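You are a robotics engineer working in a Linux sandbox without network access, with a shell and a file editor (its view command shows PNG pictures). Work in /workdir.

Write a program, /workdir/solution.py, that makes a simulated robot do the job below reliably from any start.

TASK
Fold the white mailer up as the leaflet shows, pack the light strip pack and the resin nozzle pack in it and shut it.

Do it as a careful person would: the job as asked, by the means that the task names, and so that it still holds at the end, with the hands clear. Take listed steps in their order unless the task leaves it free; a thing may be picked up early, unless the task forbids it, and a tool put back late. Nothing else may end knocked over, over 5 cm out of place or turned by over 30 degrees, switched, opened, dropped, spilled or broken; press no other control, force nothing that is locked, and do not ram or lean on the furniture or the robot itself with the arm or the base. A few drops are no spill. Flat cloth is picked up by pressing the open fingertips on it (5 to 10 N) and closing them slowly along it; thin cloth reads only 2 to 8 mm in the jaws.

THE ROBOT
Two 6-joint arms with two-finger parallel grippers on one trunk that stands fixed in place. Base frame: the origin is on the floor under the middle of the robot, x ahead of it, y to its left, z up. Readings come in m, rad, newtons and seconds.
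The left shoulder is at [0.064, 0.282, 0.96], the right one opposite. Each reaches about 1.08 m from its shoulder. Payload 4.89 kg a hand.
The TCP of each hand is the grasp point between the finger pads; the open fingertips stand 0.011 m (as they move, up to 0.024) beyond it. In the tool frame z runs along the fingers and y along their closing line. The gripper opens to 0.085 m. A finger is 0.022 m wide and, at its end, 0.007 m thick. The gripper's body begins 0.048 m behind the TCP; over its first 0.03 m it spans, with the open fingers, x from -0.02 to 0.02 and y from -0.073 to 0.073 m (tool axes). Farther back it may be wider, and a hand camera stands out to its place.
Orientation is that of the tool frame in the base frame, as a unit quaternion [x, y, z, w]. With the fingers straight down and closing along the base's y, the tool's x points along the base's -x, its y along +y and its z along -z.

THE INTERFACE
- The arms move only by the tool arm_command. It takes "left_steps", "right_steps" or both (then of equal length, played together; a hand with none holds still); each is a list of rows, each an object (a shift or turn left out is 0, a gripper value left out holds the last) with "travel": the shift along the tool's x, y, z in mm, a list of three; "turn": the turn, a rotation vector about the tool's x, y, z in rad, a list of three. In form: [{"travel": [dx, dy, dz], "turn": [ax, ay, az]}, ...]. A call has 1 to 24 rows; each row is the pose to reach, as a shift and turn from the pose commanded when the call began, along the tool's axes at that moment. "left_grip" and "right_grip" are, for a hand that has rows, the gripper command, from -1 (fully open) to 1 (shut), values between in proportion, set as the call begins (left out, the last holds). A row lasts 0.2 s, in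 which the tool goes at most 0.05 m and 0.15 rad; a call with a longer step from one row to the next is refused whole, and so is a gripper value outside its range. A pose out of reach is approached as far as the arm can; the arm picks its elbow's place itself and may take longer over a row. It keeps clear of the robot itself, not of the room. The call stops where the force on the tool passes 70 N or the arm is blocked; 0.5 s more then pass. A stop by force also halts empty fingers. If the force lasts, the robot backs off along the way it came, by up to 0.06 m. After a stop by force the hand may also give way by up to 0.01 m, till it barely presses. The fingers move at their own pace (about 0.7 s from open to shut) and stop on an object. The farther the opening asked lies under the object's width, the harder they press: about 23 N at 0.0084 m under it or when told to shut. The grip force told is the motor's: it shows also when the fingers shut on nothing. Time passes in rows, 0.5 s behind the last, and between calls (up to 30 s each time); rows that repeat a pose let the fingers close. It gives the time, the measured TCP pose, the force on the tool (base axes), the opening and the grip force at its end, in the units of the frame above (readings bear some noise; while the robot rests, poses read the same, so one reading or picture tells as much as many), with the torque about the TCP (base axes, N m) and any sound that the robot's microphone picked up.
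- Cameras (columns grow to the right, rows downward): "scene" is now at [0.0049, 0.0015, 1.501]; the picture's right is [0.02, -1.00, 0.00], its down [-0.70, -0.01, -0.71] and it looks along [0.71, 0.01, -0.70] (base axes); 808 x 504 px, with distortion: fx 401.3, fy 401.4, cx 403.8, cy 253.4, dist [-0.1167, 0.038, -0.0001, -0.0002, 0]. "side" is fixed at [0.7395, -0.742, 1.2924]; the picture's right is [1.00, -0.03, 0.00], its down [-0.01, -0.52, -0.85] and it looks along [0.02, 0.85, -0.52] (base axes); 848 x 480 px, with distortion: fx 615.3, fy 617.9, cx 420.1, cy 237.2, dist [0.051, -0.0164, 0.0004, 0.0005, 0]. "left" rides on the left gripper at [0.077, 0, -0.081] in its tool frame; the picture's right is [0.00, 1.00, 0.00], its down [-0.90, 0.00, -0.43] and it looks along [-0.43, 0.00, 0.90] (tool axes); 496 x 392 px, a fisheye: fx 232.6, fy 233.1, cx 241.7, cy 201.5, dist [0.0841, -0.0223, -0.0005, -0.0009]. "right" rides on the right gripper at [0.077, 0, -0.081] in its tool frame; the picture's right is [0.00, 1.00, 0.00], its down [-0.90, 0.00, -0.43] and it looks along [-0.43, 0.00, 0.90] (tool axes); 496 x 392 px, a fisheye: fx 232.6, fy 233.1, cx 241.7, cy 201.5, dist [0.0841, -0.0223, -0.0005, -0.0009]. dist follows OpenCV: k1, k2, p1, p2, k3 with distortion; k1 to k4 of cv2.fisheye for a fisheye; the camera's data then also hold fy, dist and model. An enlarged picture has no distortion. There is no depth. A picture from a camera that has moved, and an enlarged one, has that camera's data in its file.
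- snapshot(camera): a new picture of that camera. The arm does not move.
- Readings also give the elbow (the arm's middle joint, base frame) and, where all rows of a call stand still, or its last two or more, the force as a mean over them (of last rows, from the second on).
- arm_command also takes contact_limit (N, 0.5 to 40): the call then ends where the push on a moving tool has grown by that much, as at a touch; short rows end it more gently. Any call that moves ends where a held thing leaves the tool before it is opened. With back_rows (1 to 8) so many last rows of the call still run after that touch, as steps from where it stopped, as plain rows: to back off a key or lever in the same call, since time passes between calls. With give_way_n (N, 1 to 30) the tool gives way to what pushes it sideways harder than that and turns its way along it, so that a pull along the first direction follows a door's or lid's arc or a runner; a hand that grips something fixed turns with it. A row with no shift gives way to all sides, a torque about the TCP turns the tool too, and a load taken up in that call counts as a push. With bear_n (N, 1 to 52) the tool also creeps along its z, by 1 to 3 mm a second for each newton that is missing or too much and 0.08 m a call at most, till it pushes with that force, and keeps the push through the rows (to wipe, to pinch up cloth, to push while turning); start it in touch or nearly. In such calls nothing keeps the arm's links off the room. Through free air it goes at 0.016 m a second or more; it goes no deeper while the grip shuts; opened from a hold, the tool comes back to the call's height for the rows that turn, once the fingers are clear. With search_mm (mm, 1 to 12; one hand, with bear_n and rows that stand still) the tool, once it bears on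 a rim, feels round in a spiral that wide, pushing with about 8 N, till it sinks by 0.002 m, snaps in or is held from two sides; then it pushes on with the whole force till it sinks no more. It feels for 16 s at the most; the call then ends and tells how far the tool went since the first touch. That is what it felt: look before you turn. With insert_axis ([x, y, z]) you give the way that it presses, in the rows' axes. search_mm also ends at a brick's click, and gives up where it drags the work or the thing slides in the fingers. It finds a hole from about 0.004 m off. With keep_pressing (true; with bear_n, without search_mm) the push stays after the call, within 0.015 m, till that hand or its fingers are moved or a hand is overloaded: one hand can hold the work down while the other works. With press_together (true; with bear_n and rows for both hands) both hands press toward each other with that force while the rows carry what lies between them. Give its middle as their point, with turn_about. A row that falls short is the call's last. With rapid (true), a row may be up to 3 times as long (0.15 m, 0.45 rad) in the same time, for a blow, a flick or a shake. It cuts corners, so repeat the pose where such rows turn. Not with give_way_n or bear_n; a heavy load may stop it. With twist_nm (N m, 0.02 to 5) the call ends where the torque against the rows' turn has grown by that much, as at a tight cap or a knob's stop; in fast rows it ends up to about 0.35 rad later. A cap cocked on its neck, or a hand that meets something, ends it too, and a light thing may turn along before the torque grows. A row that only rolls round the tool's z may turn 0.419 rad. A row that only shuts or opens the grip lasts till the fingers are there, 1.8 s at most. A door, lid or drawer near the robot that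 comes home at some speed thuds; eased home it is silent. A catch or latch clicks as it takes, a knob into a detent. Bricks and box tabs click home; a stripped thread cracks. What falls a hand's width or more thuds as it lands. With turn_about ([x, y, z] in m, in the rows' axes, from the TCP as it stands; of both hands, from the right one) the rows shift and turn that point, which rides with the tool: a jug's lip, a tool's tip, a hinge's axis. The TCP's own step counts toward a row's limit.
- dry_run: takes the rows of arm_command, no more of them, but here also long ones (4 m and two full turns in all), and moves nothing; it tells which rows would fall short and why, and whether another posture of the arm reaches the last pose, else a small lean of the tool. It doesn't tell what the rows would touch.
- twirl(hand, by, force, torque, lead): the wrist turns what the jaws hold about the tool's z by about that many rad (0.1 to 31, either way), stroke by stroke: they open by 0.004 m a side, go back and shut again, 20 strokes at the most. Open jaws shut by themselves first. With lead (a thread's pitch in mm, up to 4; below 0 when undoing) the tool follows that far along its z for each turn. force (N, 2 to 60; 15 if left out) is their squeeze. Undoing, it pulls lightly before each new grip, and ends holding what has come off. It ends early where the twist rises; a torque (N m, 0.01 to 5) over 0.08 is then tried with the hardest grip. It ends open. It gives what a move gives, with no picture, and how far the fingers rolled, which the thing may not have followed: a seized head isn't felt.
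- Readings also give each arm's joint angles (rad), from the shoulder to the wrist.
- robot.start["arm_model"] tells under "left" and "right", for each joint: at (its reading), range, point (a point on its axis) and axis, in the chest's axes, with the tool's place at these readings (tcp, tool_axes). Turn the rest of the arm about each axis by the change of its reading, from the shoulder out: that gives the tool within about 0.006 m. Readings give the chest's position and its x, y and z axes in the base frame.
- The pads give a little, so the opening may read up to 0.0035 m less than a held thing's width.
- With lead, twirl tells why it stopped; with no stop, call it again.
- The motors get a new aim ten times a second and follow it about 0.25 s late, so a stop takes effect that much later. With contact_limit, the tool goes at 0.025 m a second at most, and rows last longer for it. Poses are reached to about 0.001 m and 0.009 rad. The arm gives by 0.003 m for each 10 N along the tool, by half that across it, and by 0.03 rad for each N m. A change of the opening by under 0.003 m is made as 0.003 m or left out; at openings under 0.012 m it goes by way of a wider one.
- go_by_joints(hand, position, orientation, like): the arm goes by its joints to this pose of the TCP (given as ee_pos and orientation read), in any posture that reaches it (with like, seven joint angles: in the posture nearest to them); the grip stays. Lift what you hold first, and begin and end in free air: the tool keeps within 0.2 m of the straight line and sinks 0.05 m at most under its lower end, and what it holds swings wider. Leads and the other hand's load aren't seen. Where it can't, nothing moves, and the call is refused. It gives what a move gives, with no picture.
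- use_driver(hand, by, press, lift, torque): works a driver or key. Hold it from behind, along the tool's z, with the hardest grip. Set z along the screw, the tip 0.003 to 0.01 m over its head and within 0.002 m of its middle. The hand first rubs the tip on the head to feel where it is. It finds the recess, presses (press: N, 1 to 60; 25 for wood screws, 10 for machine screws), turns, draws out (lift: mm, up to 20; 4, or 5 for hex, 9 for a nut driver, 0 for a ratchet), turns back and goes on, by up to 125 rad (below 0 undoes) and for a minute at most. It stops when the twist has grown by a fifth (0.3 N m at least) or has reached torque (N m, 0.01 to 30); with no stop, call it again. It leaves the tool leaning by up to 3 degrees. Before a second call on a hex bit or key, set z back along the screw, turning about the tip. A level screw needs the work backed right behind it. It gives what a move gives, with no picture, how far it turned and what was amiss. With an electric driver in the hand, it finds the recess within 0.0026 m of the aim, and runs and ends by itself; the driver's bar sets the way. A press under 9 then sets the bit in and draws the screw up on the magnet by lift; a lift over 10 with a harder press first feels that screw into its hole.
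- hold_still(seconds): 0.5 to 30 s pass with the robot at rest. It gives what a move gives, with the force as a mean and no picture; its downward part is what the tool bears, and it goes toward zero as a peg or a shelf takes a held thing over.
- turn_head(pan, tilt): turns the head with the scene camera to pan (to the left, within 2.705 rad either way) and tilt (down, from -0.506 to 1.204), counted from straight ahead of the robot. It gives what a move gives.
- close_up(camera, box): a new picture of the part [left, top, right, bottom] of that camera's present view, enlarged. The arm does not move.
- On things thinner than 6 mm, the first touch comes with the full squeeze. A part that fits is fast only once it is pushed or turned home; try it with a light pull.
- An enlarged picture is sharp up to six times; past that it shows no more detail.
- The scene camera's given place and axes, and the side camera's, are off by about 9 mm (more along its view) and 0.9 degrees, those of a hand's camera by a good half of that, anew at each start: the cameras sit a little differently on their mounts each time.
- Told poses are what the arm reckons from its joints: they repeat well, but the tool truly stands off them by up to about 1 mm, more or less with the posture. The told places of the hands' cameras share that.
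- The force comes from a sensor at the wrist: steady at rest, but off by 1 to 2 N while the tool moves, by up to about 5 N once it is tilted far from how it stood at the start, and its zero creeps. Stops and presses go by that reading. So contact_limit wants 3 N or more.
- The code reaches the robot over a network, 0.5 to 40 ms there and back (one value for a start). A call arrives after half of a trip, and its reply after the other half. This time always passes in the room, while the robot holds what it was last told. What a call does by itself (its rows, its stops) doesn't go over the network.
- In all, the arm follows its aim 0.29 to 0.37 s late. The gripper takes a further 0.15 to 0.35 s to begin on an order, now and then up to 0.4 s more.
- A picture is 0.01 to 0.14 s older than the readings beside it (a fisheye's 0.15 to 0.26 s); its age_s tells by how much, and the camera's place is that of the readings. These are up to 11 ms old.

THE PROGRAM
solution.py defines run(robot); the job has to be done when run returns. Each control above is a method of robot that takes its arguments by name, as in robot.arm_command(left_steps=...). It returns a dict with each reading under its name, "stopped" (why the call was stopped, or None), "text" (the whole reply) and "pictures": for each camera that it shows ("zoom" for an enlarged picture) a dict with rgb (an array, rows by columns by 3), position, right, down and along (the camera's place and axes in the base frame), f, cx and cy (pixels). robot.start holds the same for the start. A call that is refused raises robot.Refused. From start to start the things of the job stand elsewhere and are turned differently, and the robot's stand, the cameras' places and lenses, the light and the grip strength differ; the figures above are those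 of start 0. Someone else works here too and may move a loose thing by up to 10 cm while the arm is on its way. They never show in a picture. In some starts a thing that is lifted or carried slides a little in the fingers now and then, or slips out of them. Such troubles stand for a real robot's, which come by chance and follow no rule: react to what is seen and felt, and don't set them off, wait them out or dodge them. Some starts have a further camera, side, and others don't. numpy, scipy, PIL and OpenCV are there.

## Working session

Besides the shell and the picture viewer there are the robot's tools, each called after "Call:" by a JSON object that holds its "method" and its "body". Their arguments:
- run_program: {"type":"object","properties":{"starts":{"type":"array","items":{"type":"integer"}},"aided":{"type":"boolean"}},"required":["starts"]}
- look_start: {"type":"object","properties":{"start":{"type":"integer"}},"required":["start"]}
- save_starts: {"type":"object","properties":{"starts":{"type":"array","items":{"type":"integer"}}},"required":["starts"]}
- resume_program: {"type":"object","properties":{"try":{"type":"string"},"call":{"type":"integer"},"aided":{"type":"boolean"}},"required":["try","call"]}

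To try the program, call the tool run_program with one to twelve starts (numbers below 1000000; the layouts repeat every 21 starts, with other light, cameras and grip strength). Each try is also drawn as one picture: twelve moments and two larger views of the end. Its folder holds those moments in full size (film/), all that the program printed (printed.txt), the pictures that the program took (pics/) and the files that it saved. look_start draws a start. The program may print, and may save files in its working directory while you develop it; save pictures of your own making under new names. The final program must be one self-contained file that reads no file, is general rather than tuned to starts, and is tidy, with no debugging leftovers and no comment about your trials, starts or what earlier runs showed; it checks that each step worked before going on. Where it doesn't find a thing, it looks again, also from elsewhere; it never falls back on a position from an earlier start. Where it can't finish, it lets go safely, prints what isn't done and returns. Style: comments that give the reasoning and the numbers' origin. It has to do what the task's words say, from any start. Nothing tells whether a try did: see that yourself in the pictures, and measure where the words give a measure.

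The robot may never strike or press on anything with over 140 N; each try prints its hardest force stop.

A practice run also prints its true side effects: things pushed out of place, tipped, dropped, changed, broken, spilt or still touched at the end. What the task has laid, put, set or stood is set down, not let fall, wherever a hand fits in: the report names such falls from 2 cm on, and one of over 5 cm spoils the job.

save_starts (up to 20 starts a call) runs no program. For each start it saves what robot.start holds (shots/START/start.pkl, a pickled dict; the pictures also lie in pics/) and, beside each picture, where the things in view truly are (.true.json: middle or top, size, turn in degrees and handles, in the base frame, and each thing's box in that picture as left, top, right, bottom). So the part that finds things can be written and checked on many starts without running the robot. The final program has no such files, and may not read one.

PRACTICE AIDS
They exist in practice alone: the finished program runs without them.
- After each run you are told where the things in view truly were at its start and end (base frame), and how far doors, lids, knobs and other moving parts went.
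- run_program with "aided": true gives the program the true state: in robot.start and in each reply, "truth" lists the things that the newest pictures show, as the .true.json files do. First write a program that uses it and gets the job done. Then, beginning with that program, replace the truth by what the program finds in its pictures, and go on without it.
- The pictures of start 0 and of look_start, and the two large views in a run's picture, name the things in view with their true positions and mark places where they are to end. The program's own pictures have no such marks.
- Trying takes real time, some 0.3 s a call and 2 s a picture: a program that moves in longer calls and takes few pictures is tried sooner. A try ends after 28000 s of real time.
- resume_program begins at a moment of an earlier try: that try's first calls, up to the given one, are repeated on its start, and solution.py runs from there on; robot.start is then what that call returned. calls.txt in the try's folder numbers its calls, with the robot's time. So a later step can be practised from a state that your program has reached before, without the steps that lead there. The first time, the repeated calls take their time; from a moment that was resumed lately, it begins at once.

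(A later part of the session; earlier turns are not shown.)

```bash
cd /workdir && sed -n 200,279p src/a_core.py && cat src/b_vision.py
```

```text
        self.clicks = 0
        self.carrying = False
        self.aim = {side: self.pose(side) for side in HAND}

    def read(self, side, name):
        return self.reply[f"{HAND[side]}_{name}"]

    def pose(self, side):
        return (np.array(self.read(side, "ee_pos")) * 1000,
                Rotation.from_quat(self.read(side, "orientation")).as_matrix())

    def opening(self, side):
        return self.read(side, "grip_width") * 1000

    def force(self, side):
        return np.array(self.reply.get(f"{HAND[side]}_mean force", self.read(side, "ft_force")))

    def wait(self, seconds):
        self.reply = self.robot.hold_still(seconds=seconds)

    def call(self, rows, openings, options):
        """One arm_command. Returns why it stopped, or None."""
        arguments = dict(options)
        for side, poses in rows.items():
            origin, axes = self.aim[side]
            # While a hand bears down, the robot finds the height by itself.
            free = [1, 1, "bear_n" not in options]
            arguments[f"{HAND[side]}_steps"] = [
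                {"travel": (axes.T @ ((p - origin) * free)).tolist(), "turn": rotvec(axes.T @ r).tolist()}
                for p, r in poses]
            if side in openings:
                arguments[f"{HAND[side]}_grip"] = float(np.clip(1 - openings[side] / 42.5, -1, 1))
        try:
            self.reply = self.robot.arm_command(**arguments)
        except self.robot.Refused as refusal:
            raise Trouble(f"a move was refused ({refusal})") from refusal
        self.clicks += len(re.findall("click", "".join(re.findall("heard:.*", self.reply["text"]))))
        why = self.reply["stopped"] or ("out of reach" if "out of reach" in self.reply["text"] else None)
        for side, poses in rows.items():
            if why and "row's line" in why:
                row = int(re.search(r"row (\d+)", why).group(1))
                a, b = ([self.aim[side]] + poses)[row - 1:row + 1]
                way = b[0] - a[0]
                along = (self.pose(side)[0] - a[0]) @ way / max(way @ way, 1e-9)
                self.aim[side] = a[0] + along * way, between(a, b, np.clip(along, 0, 1))[1]
            elif why:
                self.aim[side] = self.pose(side)
            elif "bear_n" in options:
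                self.aim[side] = np.r_[poses[-1][0][:2], self.pose(side)[0][2]], poses[-1][1]
            else:
                self.aim[side] = poses[-1]
        return why

    def move(self, ways, openings=None, step=40, still=0, **options):
        """Runs the hands through their waypoints together. True if a contact_limit ended it."""
        rows = {side: [] for side in ways}
        last = {side: self.aim[side] for side in ways}
        for i in range(max(map(len, ways.values()), default=0)):
            goal = {side: way[min(i, len(way) - 1)] for side, way in ways.items()}
            count = 1 + int(max(max(np.linalg.norm(goal[side][0] - last[side][0]) / step,
                                    np.linalg.norm(rotvec(last[side][1].T @ goal[side][1])) / 0.13)
                                for side in ways))
            for side in ways:
                rows[side] += [between(last[side], goal[side], (k + 1) / count) for k in range(count)]
            last = goal
        rows = {side: poses + poses[-1:] * still for side, poses in rows.items()}
        while any(rows.values()):
            why = self.call({side: poses[:24] for side, poses in rows.items()}, openings or {}, options)
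            done = 24
            if why and "as much as was asked" in why:
                return True
            if why and "left the tool" in why and not self.carrying:
                # Letting go of card that was only pressed on is reported in this way, too.
                done = int(re.search(r"row (\d+)", why).group(1))
                rest = {side: poses[done - 1:] for side, poses in rows.items()}
                return self.move(rest, openings, step + 1, **options)
            if why:
                raise Trouble(f"a hand was stopped ({why})")
            rows = {side: poses[done:] for side, poses in rows.items()}
        return False


# ------------------------------------------------------------------------------------------------
# The mailer's shape: measured on enlarged pictures of the flat blank, scaled by its known size.
# u runs to the right, v from the base's middle toward the lid; creases lie in the card's mid-plane.

def panel_table():
    """Each panel's parent, a point on its crease, the crease's axis and its outline when flat."""
    def both_halves(half):
        return half + [(-u, v) for u, v in reversed(half)]

    panels = {
        "base": (None, 54 * V, -U, both_halves([(88.2, -54), (88.2, 54)])),
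        "front": ("base", -54 * V, -U, both_halves([(84.8, -113.2), (84.8, -54)])),
        "back": ("base", 54 * V, U, both_halves([(84.8, 54), (84.8, 113.2)])),
        "lid": ("back", 113.2 * V, U, both_halves([(77.1, 113.2), (77.1, 217.5)])),
        "tuck": ("lid", 217.5 * V, U, both_halves([(72.2, 217.5), (72.2, 250), (66.3, 264.4), (52, 270.3)])),
    }
    ear = [(84.8, 57.2), (130.3, 57.3), (134.2, 61.3), (134.2, 94.7), (109.3, 109), (84.8, 111.6)]
    wing = [(77.1, 114.5), (88.7, 118), (100.6, 125.8), (114.5, 141.6), (126.5, 160), (126.5, 193.2), (77.1, 210.3)]
    for side, hand in HAND.items():
        for name, parent, outline in (
                ("front ear", "front", [(u, -v) for u, v in ear]), ("back ear", "back", ear), ("wing", "lid", wing),
                ("wall", "base", [(88.2, -54), (93, -55.4), (147.1, -55.4), (147.1, 55.4), (93, 55.4), (88.2, 54)]),
                ("top", f"{hand} wall", [(147.1, -51.5), (154.1, -51.5), (154.1, 51.5), (147.1, 51.5)]),
                ("inner", f"{hand} top", [(154.1, -51.5), (210.1, -48.2), (210.1, 48.2), (154.1, 51.5)])):
            panels[f"{hand} {name}"] = (parent, side * outline[0][0] * U, -side * V,
                                        [(side * u, v) for u, v in outline])
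    return panels


def sides_of(outline):
    """Start, end and outward normal of each side of a convex outline."""
    start = np.array(outline, float)
    end = np.roll(start, -1, axis=0)
    normal = (end - start) @ [[0, -1], [1, 0]]
    normal *= (np.sign(((start - start.mean(0)) * normal).sum(1)) / np.linalg.norm(normal, axis=1))[:, None]
    return start, end, normal


PANELS = panel_table()
SIDES = [sides_of(panel[3]) for panel in PANELS.values()]


def within(index, points):
    start, _, normal = SIDES[index]
    return (points[:, :2] @ normal.T < (start * normal).sum(1)).all(1)


def edge_table():
    """Points 4 mm apart along all outlines: panel, place, outward normal and whether the card is cut there."""
    outlines = [(index, 1, sides) for index, sides in enumerate(SIDES)]
    for u in (-81.2, 81.2):
        for v in (-28, 28):
            slot = [(u - 2.25, v - 11.3), (u + 2.25, v - 11.3), (u + 2.25, v + 11.3), (u - 2.25, v + 11.3)]
            outlines.append((0, -1, sides_of(slot)))
    rows = []
    for index, sense, sides in outlines:
        for start, end, normal in zip(*sides):
            count = max(1, int(np.linalg.norm(end - start) / 4))
            rows += [(index, sense, *(start + (end - start) * (k + 0.5) / count), 0, *(sense * normal), 0)
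                     for k in range(count)]
    rows = np.array(rows)
    point, outward, slot = rows[:, 2:5], rows[:, 5:8], rows[:, 1] < 0
    crease = np.any([within(index, point + outward) for index in range(len(SIDES))], axis=0)
    return rows[:, 0].astype(int), point, outward, slot | ~crease, slot


EDGE_PANEL, EDGE_POINT, EDGE_OUTWARD, EDGE_CUT, EDGE_SLOT = edge_table()


def carried_by(crease):
    """Which edge points move when this crease is folded."""
    names = [crease]
    for name, panel in PANELS.items():
        if panel[0] in names:
            names.append(name)
    return np.isin(EDGE_PANEL, [list(PANELS).index(name) for name in names])


class Mailer:
    """The mailer as it stands: the frame of its base, and the degrees by which each crease is folded."""

    def __init__(self, frame, angles):
        placed = {None: (frame.axes, frame.point(Z * CARD / 2))}
        for name, (parent, pivot, axis, _) in PANELS.items():
            axes, origin = placed[parent]
            fold = turn(axis, angles.get(name, 0))
            placed[name] = axes @ fold, origin + axes @ (pivot - fold @ pivot)
        self.axes, self.origins = (np.array([placed[name][k] for name in PANELS]) for k in (0, 1))

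    def outlines(self):
        return [origin + sides[0] @ axes[:, :2].T for origin, axes, sides in zip(self.origins, self.axes, SIDES)]

    def edge_points(self, face):
        """The edge points on the inner (face = 1) or outer (-1) face of the card."""
        flat = EDGE_POINT + np.outer(face, Z) * CARD / 2
        return self.origins[EDGE_PANEL] + np.einsum("nij,nj->ni", self.axes[EDGE_PANEL], flat)

    def first_hit(self, eye, points):
        """How far the sight line through each point runs till it meets card, as a share of the way there."""
        nearest = np.full(len(points), np.inf)
        for index, (origin, axes) in enumerate(zip(self.origins, self.axes)):
            start, way = (eye - origin) @ axes, (points - eye) @ axes
            share = -start[2] / (way[:, 2] + 1e-9)
            # A point that lies buried in this panel is hidden as well.
            share[(np.abs(start[2] + way[:, 2]) < 1) & within(index, start + way)] = 0.998
            nearest = np.where(within(index, start + share[:, None] * way), np.minimum(nearest, share), nearest)
        return nearest

    def edges(self, camera):
        """Where the picture has to step from white card to something darker, and in which direction.

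        That is so against the background, and also against other card where the brown cut shows.
        """
        normal = self.axes[EDGE_PANEL, :, 2]
        outward = np.einsum("nij,nj->ni", self.axes[EDGE_PANEL], EDGE_OUTWARD)
        sight = camera.position - self.edge_points(0 * EDGE_PANEL)
        sight /= np.linalg.norm(sight, axis=1)[:, None]
        face = np.sign((normal * sight).sum(1))
        points = self.edge_points(face)
        cut_shows = EDGE_CUT & ((outward * sight).sum(1) > 0.3)
        along = np.cross(normal, outward)
        across = np.cross(along, sight)
        across *= np.sign((across * (outward - normal * (face * cut_shows)[:, None])).sum(1))[:, None]
        end_on = np.linalg.norm(across, axis=1) < 0.3
        in_view = self.first_hit(camera.position, points) > 0.999
        against_room = np.isinf(self.first_hit(camera.position, points + 3 * across))
        pixels = camera.project(points)
        tangent = camera.project(points + along) - pixels
        step = tangent @ [[0, -1], [1, 0]] / np.linalg.norm(tangent, axis=1)[:, None]
        step *= np.sign(((camera.project(points + across) - pixels) * step).sum(1))[:, None]
        shown = in_view & ~end_on & (cut_shows | against_room | EDGE_SLOT) & camera.shows(pixels)
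        return shown, face, pixels, step


# ------------------------------------------------------------------------------------------------
# Seeing

class Camera:
    """A picture and its camera. `error` corrects the mount: three turns (degrees), three shifts (mm)."""

    def __init__(self, picture, error):
        self.picture = picture
        axes = np.column_stack([picture["right"], picture["down"], picture["along"]])
        self.position = 1000 * np.array(picture["position"]) + axes @ error[3:]
        self.axes = axes @ Rotation.from_rotvec(np.radians(error[:3])).as_matrix()

    def project(self, points):
        x, y, z = np.moveaxis((points - self.position) @ self.axes, -1, 0)
        picture, k = self.picture, self.picture.get("dist", np.zeros(4))
        radius = np.hypot(x, y) + 1e-9
        if picture.get("model") == "fisheye":
            angle = np.arctan2(radius, z)
            scale = angle * np.polyval([k[3], k[2], k[1], k[0], 1], angle ** 2) / radius
        else:
            z = np.maximum(z, 1)
            scale = np.polyval([k[1], k[0], 1], (radius / z) ** 2) / z
        return np.stack([picture["cx"] + picture["f"] * x * scale,
                         picture["cy"] + picture.get("fy", picture["f"]) * y * scale], axis=-1)

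    def shows(self, pixels):
        inside = ((pixels > 5) & (pixels < np.array(self.picture["rgb"].shape[1::-1]) - 6)).all(-1)
        if "hands" in self.picture:
            inside &= sample(self.picture["hands"], np.atleast_3d(pixels.T).T).reshape(inside.shape) == 0
        return inside

    def whiteness(self, pixels):
        """The weakest colour channel: high on white card, low on the table and on all that is coloured."""
        if "white" not in self.picture:
            self.picture["white"] = cv2.GaussianBlur(self.picture["rgb"].min(2).astype("f4"), (0, 0), 0.6)
        return sample(self.picture["white"], pixels)

    def drop_to(self, height, points):
        """Where the sight lines through these points meet a level plane."""
        way = points - self.position
        return self.position + way * ((height - self.position[2]) / way[..., 2:])


def sample(image, pixels):
    return cv2.remap(image, pixels.astype("f4"), None, cv2.INTER_LINEAR, borderMode=cv2.BORDER_REPLICATE)


def paint_block(camera, image, pose, x, y, z, colour):
    """Paints over what a block hides that spans these ranges of a tool's axes."""
    corners = np.array([(a, b, c) for a in x for b in y for c in z])
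    hull = cv2.convexHull(camera.project(pose[0] + corners @ pose[1].T).clip(-3000, 3000).astype("i4"))
    cv2.fillConvexPoly(image, hull, colour)


def plan_grid(low, high, height, cell):
    x, y = np.meshgrid(np.arange(low[0], high[0], cell), np.arange(low[1], high[1], cell), indexing="ij")
    return np.stack([x, y, np.full(x.shape, height)], axis=-1)


def find_steps(camera, pixels, step, reach):
    """The offset (pixels) of the best step from bright to dark across each edge, and its strength (0 to 1)."""
    offsets = np.arange(-reach - 1.5, reach + 1.6, 0.5)
    line = pixels[:, None] + offsets[:, None] * step[:, None]
    # Averaging along the edge evens out the flutes that show in the cut.
    profile = sum(camera.whiteness(line + k * step[:, None, ::-1] * [1, -1]) for k in (-1.5, 0, 1.5)) / 3
    fall = profile[:, :-4] - profile[:, 4:]
    offsets = offsets[2:-2]
    best = 1 + (fall * (1 - 0.4 * (offsets / offsets[-1]) ** 2))[:, 1:-1].argmax(1)
    before, peak, after = (fall[np.arange(len(fall)), best + k] for k in (-1, 0, 1))
    offset = offsets[best] + np.clip(0.25 * (after - before) / np.maximum(2 * peak - before - after, 1e-3), -0.5, 0.5)
    white = np.percentile(camera.picture["white"], 97)
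    return offset, np.clip(peak / (0.12 * white) - 0.5, 0, 1)


def agreement(camera, mailer, part=True, reach=2):
    """How many of the expected edges are in the picture, and how many were expected."""
    shown, _, pixels, step = mailer.edges(camera)
    shown &= part
< truncated lines 295-307 >
...hift + 0.01 * row)) for row in np.eye(len(start))]
        for k, (camera, mailer) in enumerate(scenes(start + spread * shift)):
            shown, face, pixels, step = mailer.edges(camera)
            if shown.any():
                offset, strength = find_steps(camera, pixels[shown], step[shown], reach)
                moved = np.array([pairs[k][0].project(pairs[k][1].edge_points(face)) for pairs in nudged]) - pixels
                slopes.append((moved * step).sum(-1).T[shown] / 0.01)
                misses.append(offset)
                strengths.append(strength)
        if not slopes:
            break
        slope, miss, strength = map(np.concatenate, (slopes, misses, strengths))
        change = np.zeros(len(start))
        for scale in np.geomspace(reach, max(0.6, reach / 6), 6):
            # Fingers and shadows make false edges: what does not agree with the rest loses its weight.
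            weighted = slope.T * strength / (1 + ((miss - slope @ change) / scale) ** 2) ** 2 / scale ** 2
            change = np.linalg.solve(weighted @ slope + np.eye(len(start)), weighted @ miss - shift)
        shift += change
    return start + spread * shift


def search_mailer(camera, near, angles, radius, yaws, cell=3):
    """Tries the mailer's silhouette at all places within `radius` of a frame, at each yaw."""
    half = 150
    corner = near.origin[:2] - radius - half * cell
    grid = plan_grid(corner, 2 * near.origin[:2] - corner, near.origin[2], cell)
    pixels = camera.project(grid)
    plan = camera.whiteness(pixels)
    plan[~camera.shows(pixels)] = np.median(plan)
    best = -np.inf, near
    for yaw in yaws:
        shape = np.zeros((2 * half, 2 * half), "u1")
        for outline in Mailer(Frame(near.origin, yaw), angles).outlines():
            cells = (camera.drop_to(near.origin[2], outline) - near.origin)[:, 1::-1] / cell + half
            cv2.fillConvexPoly(shape, np.round(cells).astype("i4"), 1)
        outside = cv2.dilate(shape, np.ones((13, 13), "u1")) - shape
        inside = shape - cv2.erode(shape, np.ones((13, 13), "u1"))
        contrast = cv2.matchTemplate(plan, (inside / inside.sum() - outside / outside.sum()).astype("f4"), cv2.TM_CCORR)
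        if contrast.max() > best[0]:
            row, column = np.unravel_index(contrast.argmax(), contrast.shape)
            best = contrast.max(), Frame(grid[row + half, column + half], yaw)
    return best[1]


def spot_blank(camera, height):
    """The place in the head's view that looks most like the flat blank."""
    centre = camera.drop_to(height, camera.position + camera.axes[:, 2])
    return search_mailer(camera, Frame(centre, 0), {}, 420, range(0, 360, 5))


def first_fit(picture, near, error):
    """Fits the flat blank's place together with the head camera's mount, which alone scales it by up to 3 %.

    Returns the share of the edges that fit, the place and the mount's error.
    """
    def scene(x):
        return Camera(picture, x[3:]), Mailer(Frame([*x[:2], near.origin[2]], x[2]), {})

    x = fit(lambda x: [scene(x)], [*near.origin[:2], near.yaw, *error], [25, 25, 4] + [0.9] * 3 + [12] * 3,
            (24, 20, 14, 8, 5, 3, 2))
    found, expected = agreement(*scene(x))
    return found / max(expected, 60), Frame([*x[:2], near.origin[2]], x[2]), x[3:]


def table_grey(camera, blank):
    """The table's colour in this camera, taken 15 mm outside the flat blank's edges."""
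    points = blank.edge_points(0 * EDGE_PANEL) + 15 * EDGE_OUTWARD @ blank.axes[0].T
    pixels = camera.project(points)
    bare = np.isinf(blank.first_hit(camera.position, points)) & camera.shows(pixels)
    return np.median(sample(camera.picture["rgb"], pixels[None, bare])[0], axis=0) + 1.0


def table_turn(camera, centre):
    """The degrees by which the table about this point is turned in the base frame.

    Its edges and the mat's all run the same way: summed along that way, the steps in the picture stand
    out most. The white leaflets stand askew, and are left out.
    """
    grid = plan_grid((-350, -500), (500, 500), 0, 3)
    white = camera.picture["rgb"].min(2)
    white = cv2.dilate((white > 0.8 * np.percentile(white, 99)).astype("u1"), np.ones((7, 7), "u1"))

    def score(yaw):
        pixels = camera.project(Frame(centre, yaw).point(grid))
        light, seen = np.log(camera.whiteness(pixels) + 10), camera.shows(pixels) & (sample(white, pixels) == 0)
        return ((np.clip(light[2:] - light[:-2], -0.15, 0.15) * (seen[2:] & seen[:-2])).sum(1) ** 2).sum()

    rough = max(np.degrees(np.arctan2(centre[1], centre[0])) + np.arange(-35, 35), key=score)
    return max(rough + np.arange(-1, 1, 0.1), key=score)


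class Table(Frame):
    """The room to work in: the table's front and right edges, the mat's edge and the leaflet's foot.

    They are given in the base frame turned square to the table: x across its front edge, y along it.
    """

    def __init__(self, head, hand, box):
        def plan_view(camera):
            """What this camera sees of the grid beside the blank, and in which colours against the table's."""
            covered = np.zeros(camera.picture["rgb"].shape[:2], "u1")
            for outline in blank.outlines():
                cv2.fillConvexPoly(covered, np.round(camera.project(outline)).astype("i4"), 1)
            pixels = camera.project(self.point(grid))
            seen = camera.shows(pixels) & (sample(cv2.dilate(covered, np.ones((9, 9), "u1")), pixels) == 0)
            colours = cv2.GaussianBlur(sample(camera.picture["rgb"], pixels).astype("f4") + 1, (5, 1), 0)
            return seen, *np.moveaxis(np.log(colours / table_grey(camera, blank)), 2, 0)

        super().__init__(box.origin * Z, table_turn(head, box.origin))
        blank, near = Mailer(box, {}), self.local(box.origin)
        grid = plan_grid(near[:2] - [330, 750], near[:2] + 450, 0, 1.5)
        x, y, self.left = grid[:, 0, 0], grid[0, :, 1], grid[0, -1, 1]

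        # An upper arm may hide the purple mat's edge from the head, but not from the hand.
        for camera in (hand, head):
            seen, red, green, blue = plan_view(camera)
            purple = (seen & (blue - green > 0.25) & (red > green) & (blue > -0.7)).sum(0) > 60
            self.left = y[purple].min(initial=self.left)
        band = (y < self.left - 15) & (y > self.left - 500)

        # The top is lighter than the table's front face: coming toward the robot, that is the first long step.
        plain = seen & (np.abs(blue - red) < 0.3)
        light = (red + green + blue) / 3
        step = np.clip(light[4:] - light[:-4], 0, 0.4) * (plain[4:] & plain[:-4])
        votes = step[:, band].mean(1) * (x[2:-2] < near[0] + 60)
        if votes.max() < 0.04:
            raise Trouble("the table's front edge is not in view")
        last = np.flatnonzero(votes > 0.6 * votes.max())[-1]
        self.front = x[max(last - 5, 0) + votes[max(last - 5, 0):last + 1].argmax() + 2]

        # To the right of the blank, the table ends at the first change of tint that runs along all of it.
        tint = (blue - red)[np.abs(x - self.front - 180) < 160]
        votes = np.abs(np.median(tint[:, 8:] - tint[:, :-8], axis=0)) * (y[4:-4] < near[1] - 260)
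        self.right = y[np.flatnonzero(votes >= min(0.07, votes.max()))[-1] + 2]

        white = (seen & (light > 0.45))[:, band].mean(1) > 0.22
        self.back = x[white & (x > self.front + 300)].min(initial=x[-1])
        self.corners = self.point(list(product((self.front, self.back), (self.left, self.right), [0])))

    def place(self, x, y, swing=0):
        """A frame on the table whose v axis points away from the front edge, or `swing` degrees left of that."""
        return Frame(self.point((x, y, 0)), self.yaw - 90 + swing)

    def inside(self, points):
        """How far these points lie inside the free part of the table's top."""
        x, y, _ = np.atleast_2d(self.local(points)).T
        return np.min([x - self.front, self.back - x, y - self.right, self.left - y])

    def headroom(self, balls):
        """How far an arm's balls keep from the table, the leaflets, what stands to the right, and the robot's stand."""
        x, y, z = np.moveaxis(self.local(balls), -1, 0)
        # A counter, 135 mm higher than the table, begins 185 mm to its right; bottles stand well back on it.
        gaps = [np.maximum(self.front - x, z), np.maximum(self.back - x, z - 300) - 10,
                np.maximum(y - self.right + 185, z - 135) - 45, np.maximum(y - self.right + 270, z - 330) - 10,
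                np.maximum(balls[..., 0] - 160, balls[..., 2] - 800)]
        return (np.min(gaps, axis=0) - LINKS).min()


# The packs are cartons of 84 x 48 x 17 mm.
PACK = np.array([(u, v, z) for u in (-24, 24) for v in (-42, 42) for z in (0, 17)], float)
PACK_RIM = np.array([(u, v, 0) for u in (-24, 24) for v in (-42, 0, 42)], float)
PACKS = ("light strip pack", "resin nozzle pack")
# The range of hue (degrees) and the least saturation: blue print, orange print and yellow cloth.
COLOURS = {"light strip pack": (200, 232, 0.28), "resin nozzle pack": (10, 34, 0.36), "duster": (38, 62, 0.4)}


def coloured(camera, name, grey):
    """Which pixels have this thing's colour, once the light's cast is taken out with the table's grey."""
    balanced = cv2.GaussianBlur(camera.picture["rgb"] * (grey.mean() / grey), (0, 0), 0.7).astype("f4")
    hue, saturation, value = cv2.split(cv2.cvtColor(balanced, cv2.COLOR_RGB2HSV))
    low, high, least = COLOURS[name]
    return ((hue > low) & (hue < high) & (saturation > least) & (value > 0.3 * grey.mean())).astype("u1")


def find_packs(camera, name, grey, height):
    """Frames (v along the pack) that fit patches of the pack's colour, each with its misfit in mm."""
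    mm_per_pixel = 0.9 * (height - camera.position[2]) / camera.axes[2, 2] / camera.picture["f"]
    # The white label splits the colour in two; 22 mm of closing joins the halves.
    join = np.ones((int(22 / mm_per_pixel) | 1,) * 2, "u1")
    colour = cv2.morphologyEx(coloured(camera, name, grey), cv2.MORPH_OPEN, np.ones((3, 3), "u1"))
    count, labels = cv2.connectedComponents(cv2.morphologyEx(colour, cv2.MORPH_CLOSE, join))
    directions = np.column_stack(cos_sin(np.arange(0, 360, 7.5)))
    found = []
    for label in range(1, count):
        pixels = np.argwhere(labels == label)[:, ::-1]
        if not 1200 < len(pixels) * mm_per_pixel ** 2 < 9000:
            continue
        extent = (pixels @ directions.T).max(0) + 0.5

        def misfit(place):
            corners = camera.project(Frame([*place[:2], height], place[2]).point(PACK))
            return ((corners @ directions.T).max(0) - extent) * mm_per_pixel

        sight = camera.axes @ np.r_[(pixels.mean(0) - [camera.picture["cx"], camera.picture["cy"]]), camera.picture["f"]]
        middle = camera.drop_to(height + 8, camera.position + sight)
        best = min((least_squares(misfit, [*middle[:2], yaw], loss="soft_l1") for yaw in (0, 45, 90, 135)),
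                   key=lambda result: result.cost)
        found.append((np.sqrt(np.mean(best.fun ** 2)), Frame([*best.x[:2], height], best.x[2])))
    return sorted(found, key=lambda pair: pair[0])


class Eyes:
    """Takes the pictures, and keeps what is known of how the cameras sit on their mounts."""

    def __init__(self, hands):
        self.hands = hands
        self.errors = {name: np.zeros(6) for name in ("scene", *HAND.values())}
        self.greys = {}
        self.wide = None

    def shot(self, name):
        picture = self.hands.robot.snapshot(camera=name)["pictures"][name]
        picture["rgb"] = np.array(picture["rgb"], order="C")
        if name != "scene":
            return Camera(picture, self.errors[name])
        self.wide = picture
        return self.past_arms(picture)

    def zoom(self, points):
        """An enlarged scene picture of these points."""
        pixels = Camera(self.wide, self.errors["scene"]).project(points)
        size = np.array(self.wide["rgb"].shape[1::-1])
        # 14 pixels of margin are 35 mm on the table; enlarging past six times shows nothing more.
        half = size / 2 * np.clip(((np.ptp(pixels, axis=0) + 28) / size).max(), 1 / 6, 1)
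        middle = np.clip((pixels.min(0) + pixels.max(0)) / 2, half, size - half)
        box = [int(edge) for edge in np.r_[middle - half, middle + half]]
        return self.past_arms(self.hands.robot.close_up(camera="scene", box=box)["pictures"]["zoom"])

    def past_arms(self, picture):
        """The scene camera with this picture, and the parts of it marked that the arms hide."""
        camera = Camera(picture, self.errors["scene"])
        picture["hands"] = np.zeros(picture["rgb"].shape[:2], "u1")
        for side in HAND:
            pose, span = self.hands.pose(side), self.hands.opening(side) / 2 + 13
            # Fingers, linkage, body and hand camera are taken as blocks.
            for x, y, z in (((-12, 12), span, (24, -20)), ((-22, 22), 70, (-20, -100)),
                            ((-55, 42), 42, (-90, -190)), ((60, 100), 16, (-80, -118))):
                paint_block(camera, picture["hands"], pose, x, (-y, y), z, 255)
            for centre, radius in zip(arm_shape(side, [pose]).links[0], LINKS + 10):
                # A ball hides what its outline, seen from the camera, encloses.
                sight = unit(centre - camera.position)
                across = unit(np.cross(sight, Z))
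                ring = centre + radius * np.column_stack(cos_sin(np.arange(0, 360, 30))) @ [across, np.cross(sight, across)]
                if sight @ camera.axes[:, 2] > 0.55:
                    cv2.fillConvexPoly(picture["hands"], camera.project(ring).astype("i4"), 255)
        return camera


def track(camera, box, folds, creases):
    """Fits the mailer's place and folds, beginning with the last ones. `creases` may have moved far.

    Returns the share of the expected edges that the picture bears out, the place and the folds.
    """
    def refine(box, folds, names, spread, reaches):
        def state(x):
            return Frame([*x[:2], box.origin[2]], x[2]), {**folds, **dict(zip(names, x[3:]))}

        start = [*box.origin[:2], box.yaw, *(folds[name] for name in names)]
        return state(fit(lambda x: [(camera, Mailer(*state(x)))], start, spread + [1.5] * len(names), reaches))

    box, folds = refine(box, folds, [], [6, 6, 3], (16, 12, 8, 4))
    for crease in creases:
        def score(angle):
            found, expected = agreement(camera, Mailer(box, {**folds, crease: angle}), carried_by(crease), 3)
            # Without clear evidence, as behind a hand, the crease stays where it was expected.
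            return found - 0.4 * expected - np.interp(abs(angle - folds[crease]), (0, 10, 25, 170), (0, 0.3, 5, 8))

        folds = {**folds, crease: max(np.arange(-40, 131, 2.0), key=score)}
    box, folds = refine(box, folds, list(folds), [2, 2, 1], (8, 6, 4, 3, 2))
    found, expected = agreement(camera, Mailer(box, folds))
    return found / max(expected, 60), box, folds
```

```bash
cd /workdir && sed -n 1,300p src/c_bench.py
```

```text
# ------------------------------------------------------------------------------------------------
# Looking, holding and shifting

# The usual height of a work table serves till the cameras have measured this one.
TABLE_HEIGHT = 730
# No point of the flat blank lies farther than 230 mm from this one.
BLANK_MIDDLE = np.array([0, 46, 0])
# With the base's middle this far inside the table's edge, fingers get under the front wall and both flaps.
EDGE = 22

# Where a hand keeps the card still: the point between its fingertips, its axes and its opening.
Hold = namedtuple("Hold", "point axes opening")
# One hand goes through poses while the other keeps a hold, or is free (None).
Stage = namedtuple("Stage", "side poses hold")
BASE_HOLD = Hold((32, 24, CARD), attitude(), 60)


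def held(hold, above=0):
    return tips_at(np.add(hold.point, above * Z), hold.axes, hold.opening)


class Bench:
    """What is known of the scene, and the plain moves. These are given in the mailer's frame,
    with u counting toward the side of the hand that moves."""

    def __init__(self, robot):
        self.hands = Hands(robot)
        self.eyes = Eyes(self.hands)
        camera = self.eyes.shot("scene")
        self.box = spot_blank(camera, TABLE_HEIGHT)
        self.turn = table_turn(camera, self.box.origin)
        # The hand that is nearer the table's right part leads: it measures, carries the packs and shuts the lid.
        self.lead = LEFT if self.turn > 18 else RIGHT
        self.folds = dict.fromkeys(list(PANELS)[1:], 0.0)
        self.unsure = set()
        self.table = None
        self.loose = {}
        self.surveyed = None

    # ---- moving

    def go(self, side, *poses, opening=None, **options):
        way = [within_reach(side, self.box.pose(pose, side)) if pose[0][2] > 90 else self.box.pose(pose, side)
               for pose in poses] or [self.hands.aim[side]]
        return self.hands.move({side: way}, None if opening is None else {side: opening}, **options)

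    def here(self, side, shift=(0, 0, 0)):
        return shifted(self.box.local_pose(self.hands.aim[side], side), shift)

    def short_of(self, side, pose):
        return np.linalg.norm(self.box.local_pose(self.hands.pose(side), side)[0] - pose[0])

    def facing(self, side, place):
        """A frame on the table at this place (base frame) whose v axis points away from the hand's shoulder."""
        return Frame([*place[:2], self.box.origin[2]], bearing(side, place) - 90)

    def over(self, side, place, height):
        """The pose with the fingertips this high over a place on the table (base frame)."""
        pose = self.facing(side, place).pose(tips_at(height * Z, attitude(back=-15), 40), side)
        return self.box.local_pose(pose, side)

    def bear(self, side, force, *poses, **options):
        down = self.hands.aim[side][1].T @ -Z
        self.go(side, *poses, bear_n=force, insert_axis=down.tolist(), **options)

    def across(self, side, start, end):
        """The way from one pose in free air to another, in a bow about the shoulder."""
        start, end = self.box.pose(start, side), self.box.pose(end, side)
        frames = [Frame(SHOULDER[side], yaw - 90) for yaw in np.linspace(bearing(side, start[0]), bearing(side, end[0]), 5)]
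        start, end = frames[0].local_pose(start, side), frames[-1].local_pose(end, side)
        middle = between(start, end, 0.5)
        if np.linalg.norm(rotvec(start[1].T @ end[1])) > np.radians(110):
            # The wrist cannot turn through its back: a wide turn goes by way of the camera facing the shoulder.
            middle = middle[0], attitude(back=-15)
        way = between(start, middle, 0.5), middle, between(middle, end, 0.5), end
        return [self.box.local_pose(frame.pose(pose, side), side) for frame, pose in zip(frames[1:], way)]

    def travel(self, side, pose, opening, height=200):
        """Up, across and down again."""
        start, end = ((np.r_[point[:2], max(point[2], height)], axes) for point, axes in (self.here(side), pose))
        if self.here(side)[0][2] < height - 1:
            self.go(side, start)
        self.go(side, *self.across(side, start, end), pose, opening=opening, still=1)
        # Rows count from the last aim, which drifts by a millimetre with each long call. At rest it is read anew.
        self.hands.aim[side] = self.hands.pose(side)

    def open_jaws(self, side, opening):
        """Opens a hand that was under load, and takes where it then stands as its aim."""
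        self.go(side, opening=opening, still=4)
        self.hands.aim[side] = self.hands.pose(side)

    def park(self, *sides):
        """Beside the work and out of the scene camera's view, above all that stands on the table."""
        ways = {}
        for side in sides:
            # Where the robot stands turned, the arm nearer the table has to swing that much farther aside.
            aside = 16 + max(-side * self.turn, 0)
            frame = Frame(SHOULDER[side], self.turn - 90 - side * aside)
            place = self.box.local_pose(frame.pose((np.array([0, 450, 30]), attitude()), side), side)
            if np.linalg.norm(place[0] - self.here(side)[0]) > 2:
                ways[side] = [self.box.pose(pose, side) for pose in self.across(side, self.here(side), place)]
        self.hands.move(ways)

    def press(self, side, force, depth=18):
        if not self.go(side, self.here(side, (0, 0, -depth)), step=3, contact_limit=6):
            raise Trouble("the holding hand found nothing to press on")
        self.bear(side, force, still=8, keep_pressing=True)
        self.touched(self.hands.pose(side), self.hands.opening(side))  #dev

    def approach(self, side, pose, opening, height):
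        """Goes to a pose just short of the mailer, and sees to it that the mailer is still there."""
        self.travel(side, pose, opening, height)
        self.check_place()

    def feel_to(self, side, pose, limit):
        """A last stretch through what should be free air; it ends at a push of `limit` newtons."""
        if self.go(side, pose, step=5, contact_limit=limit):
            raise Trouble("something is in the hand's way")

    def hold(self, side, hold, force, height=150):
        """Presses the card on the table with both fingertips, and keeps pressing."""
        self.approach(side, held(hold, max(75 - hold.point[2], 25)), hold.opening, height)
        self.feel_to(side, held(hold, 10), 12)
        self.press(side, force, depth=22)
        self.check_place()

    def press_base(self, side, force):
        """The lid's weight may have tipped the base up: the fingers bring it down along an arc about the crease."""
        arc = [held(BASE_HOLD._replace(point=(32, 65 - 42 * c, 3 + 42 * s))) for c, s in map(cos_sin, (60, 45, 30, 12))]
        self.travel(side, shifted(arc[0], 40 * Z), BASE_HOLD.opening, height=220)
        self.go(side, *arc, step=6)
        self.press(side, force)
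        self.check_place("back", mm=20)

    def pinch(self, side, name):
        self.go(side, opening=0, still=5)
        if self.hands.opening(side) < 1.5:
            raise Trouble(f"the {name} is not in the jaws")

    def let_go(self, side, *shifts):
        """Lifts a hand that has pressed. Its aim lay below where it stood, so it is read anew in free air."""
        self.go(side, self.here(side, (0, 0, 35)), step=10, still=1)
        self.hands.aim[side] = self.hands.pose(side)
        if shifts:
            self.go(side, *[self.here(side, shift) for shift in shifts])

    def withdraw(self):
        """From wherever they are, the hands put down what they hold, let go and back out along their fingers."""
        hands = self.hands
        hands.aim = {side: hands.pose(side) for side in HAND}
        if hands.carrying and hands.read(self.lead, "grip_force") > 1:
            with suppress(Trouble):
                (u, v, _), axes = self.here(self.lead)
                if not self.flat() and np.hypot(u, v) < 170:
                    # From over the box, the pack goes back to the table beside it.
                    self.carry(*[(np.array(point), axes) for point in ((u, v, 110), (235, v, 110), (235, v, 55))])
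                self.set_down()
        hands.carrying = False
        # The hand that holds the card down goes last, or the other would push the mailer away.
        for side in sorted(HAND, key=lambda side: hands.force(side)[2]):
            with suppress(Trouble):
                self.open_jaws(side, min(hands.opening(side) + 16, 85))
                point, axes = self.here(side)
                if point[2] < 240:
                    point = point - 70 * axes[:, 2]
                    self.go(side, (point, axes), (np.r_[point[:2], max(point[2], 200)], axes), step=20)
        with suppress(Trouble):
            self.park(*HAND)
            hands.wait(0.5)
        hands.aim = {side: hands.pose(side) for side in HAND}

    # ---- looking

    def look(self, *creases):
        """Finds the mailer anew, and the angles of the creases named and of those bent since the last look."""
        creases = [crease for crease in self.folds if crease in creases or crease in self.unsure]
        # Taken end for end, the flat blank still fits 70 % of its edges; a wrong place of the box fits 40 %.
        enough = 0.8 if self.flat() else 0.68
        box, results = self.box, []
        for reach, swing in ((0, 0), (150, 45), (200, 180)):
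            if reach:
                yaws = self.box.yaw + np.arange(-swing, swing, 5)
                box = search_mailer(self.eyes.shot("scene"), self.box, self.folds, reach, yaws)
            camera = self.eyes.zoom(np.vstack(Mailer(box, self.folds).outlines()))
            if not reach and agreement(camera, Mailer(box, self.folds))[1] < 60:
                # An elbow is in the way. The hands go on by feel, and the next look makes up for this one.
                note('  hidden #%d' % self.hands.robot.n, agreement(camera, Mailer(box, self.folds)), truth_text(self, box))  #dev
                return
            results.append(track(camera, box, self.folds, creases))
            if results[-1][0] < 0.8 and 5 < self.folds["back"] < 50:
                # Half creased, the blank may have tipped over on its lid, with the base in the air.
                results.append(track(camera, box, {**self.folds, "base": self.folds["back"]}, creases))
            share, found, folds = max(results, key=lambda result: result[0])
            self.seen(camera, creases, found, folds, share)  #dev
            if share > enough:
                break
        # A weaker fit counts only as the best of all three searches.
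        if share < enough - 0.18:
            raise Trouble("the mailer is not to be seen")
        self.box, self.folds, self.unsure = found, {crease: folds[crease] for crease in self.folds}, set()

    def survey(self):
        """A look with both hands out of the way, unless the last one was such a look and nothing has moved since."""
        self.park(*HAND)
        if self.surveyed is not self.hands.reply:
            self.look()
            self.surveyed = self.hands.reply

    def check_place(self, *creases, mm=10):
        """Looks, and gives up the present move if the mailer is not where that move was planned for."""
        before = self.box
        self.look(*creases)
        if not self.box.near(before, mm, mm / 2):
            raise Trouble("the mailer has been moved")

    def expect(self, folds):
        """Notes where creases should come to rest. The next look measures them."""
        self.folds.update(folds)
        self.unsure.update(folds)

    def flat(self):
        return self.folds["front"] < 20 and self.folds["back"] < 8

    def find_blank(self):
        """A first, rough place for the blank: where the head looks, or beside it."""
        pan, tilt = self.hands.reply["head pan, tilt"]
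        for aside in (0, 0.4, -0.4):
            if aside:
                self.hands.robot.turn_head(pan=pan + aside, tilt=tilt)
            box = spot_blank(self.eyes.shot("scene"), TABLE_HEIGHT)
            picture = self.eyes.zoom(np.vstack(Mailer(box, {}).outlines())).picture
            share, box, error = first_fit(picture, box, self.eyes.errors["scene"])
            if share > 0.78:
                self.box, self.eyes.errors["scene"] = box, error
                return
        raise Trouble("the flat mailer is not to be seen")

    def calibrate(self):
        """Fits the blank's place and both cameras' mounts to three views of the hand's camera and one of the head's.

        The hand's views lie far apart and are turned against each other, so that an error of
        its mount shows as a disagreement between them, not as a shift of the blank. Returns the last of them.
        """
        side, name = self.lead, HAND[self.lead]
        over = self.facing(side, self.box.point(BLANK_MIDDLE))
        first = self.eyes.zoom(np.vstack(Mailer(self.box, {}).outlines()))
        pictures = []
        for place, axes in (((100, -50, 170), attitude(out=15, back=-15, spin=80)),
                            ((-70, -50, 180), attitude(back=-15, spin=-80)), ((0, -90, 170), attitude(back=-15))):
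            self.travel(side, self.box.local_pose(over.pose((np.array(place), axes), side), side), 85, 0)
            self.go(side, still=1)
            pictures.append(self.eyes.shot(name).picture)
        self.park(side)
        self.look()
        share, before, _ = track(first, self.box, {}, [])
        if share < 0.6 or not self.box.near(before, 3, 1):
            raise Trouble("the mailer has been moved")
        rough = search_mailer(Camera(pictures[-1], self.eyes.errors[name]), self.box, {}, 45,
                              self.box.yaw + np.arange(-4, 5, 2), cell=2)
        scene_error = self.eyes.errors["scene"] + np.r_[0, 0, 0, (rough.origin - self.box.origin) @ first.axes]

        def scenes(x):
            cameras = [Camera(picture, x[4:10]) for picture in pictures] + [Camera(first.picture, x[10:])]
            return list(product(cameras, [Mailer(Frame(x[:3], x[3]), {})]))

        spread = [10, 10, 15, 3] + [0.5] * 3 + [4] * 3 + [0.9] * 3 + [12] * 3
        x = fit(scenes, np.r_[rough.origin, rough.yaw, self.eyes.errors[name], scene_error], spread,
                (14, 14, 8, 5, 3, 2, 2))
        self.calibrated(pictures, first, x, scenes)  #dev
        if any(found < 0.5 * expected for found, expected in (agreement(*pair) for pair in scenes(x))):
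            raise Trouble("the cameras do not agree on the blank's place")
        self.box = Frame(x[:3], x[3])
        self.eyes.errors.update({name: x[4:10], "scene": x[10:]})
        if not self.eyes.greys:
            self.eyes.greys = {name: table_grey(*scenes(x)[2]), "scene": table_grey(*scenes(x)[3])}
        return scenes(x)[2][0]

    # ---- choosing where to work

    def arm_room(self, frame, stages):
        """The least room (mm) that the arms have in these stages of work, with the mailer in this frame."""
        room = []
        for side, poses, hold in stages:
            arms = [arm_shape(side, [frame.pose(pose, side) for pose in poses])]
            if hold:
                arms.append(arm_shape(-side, [frame.pose(held(hold, 20), -side)]))
                room.append(between_arms(*arms))
            room += [min(self.table.headroom(arm.links), *arm.stretch, *arm.limits) for arm in arms]
        return min(room)

    def station(self, ways, skew=None, carried=()):
        """Shifts the mailer till there is room for one of these ways (lists of stages), and tells for which.

        With `skew`, it has to lie at the table's edge, square to within so many degrees.
        The table has to be under its middle, under each hold and under the points `carried`.
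        """
        table = self.table
```

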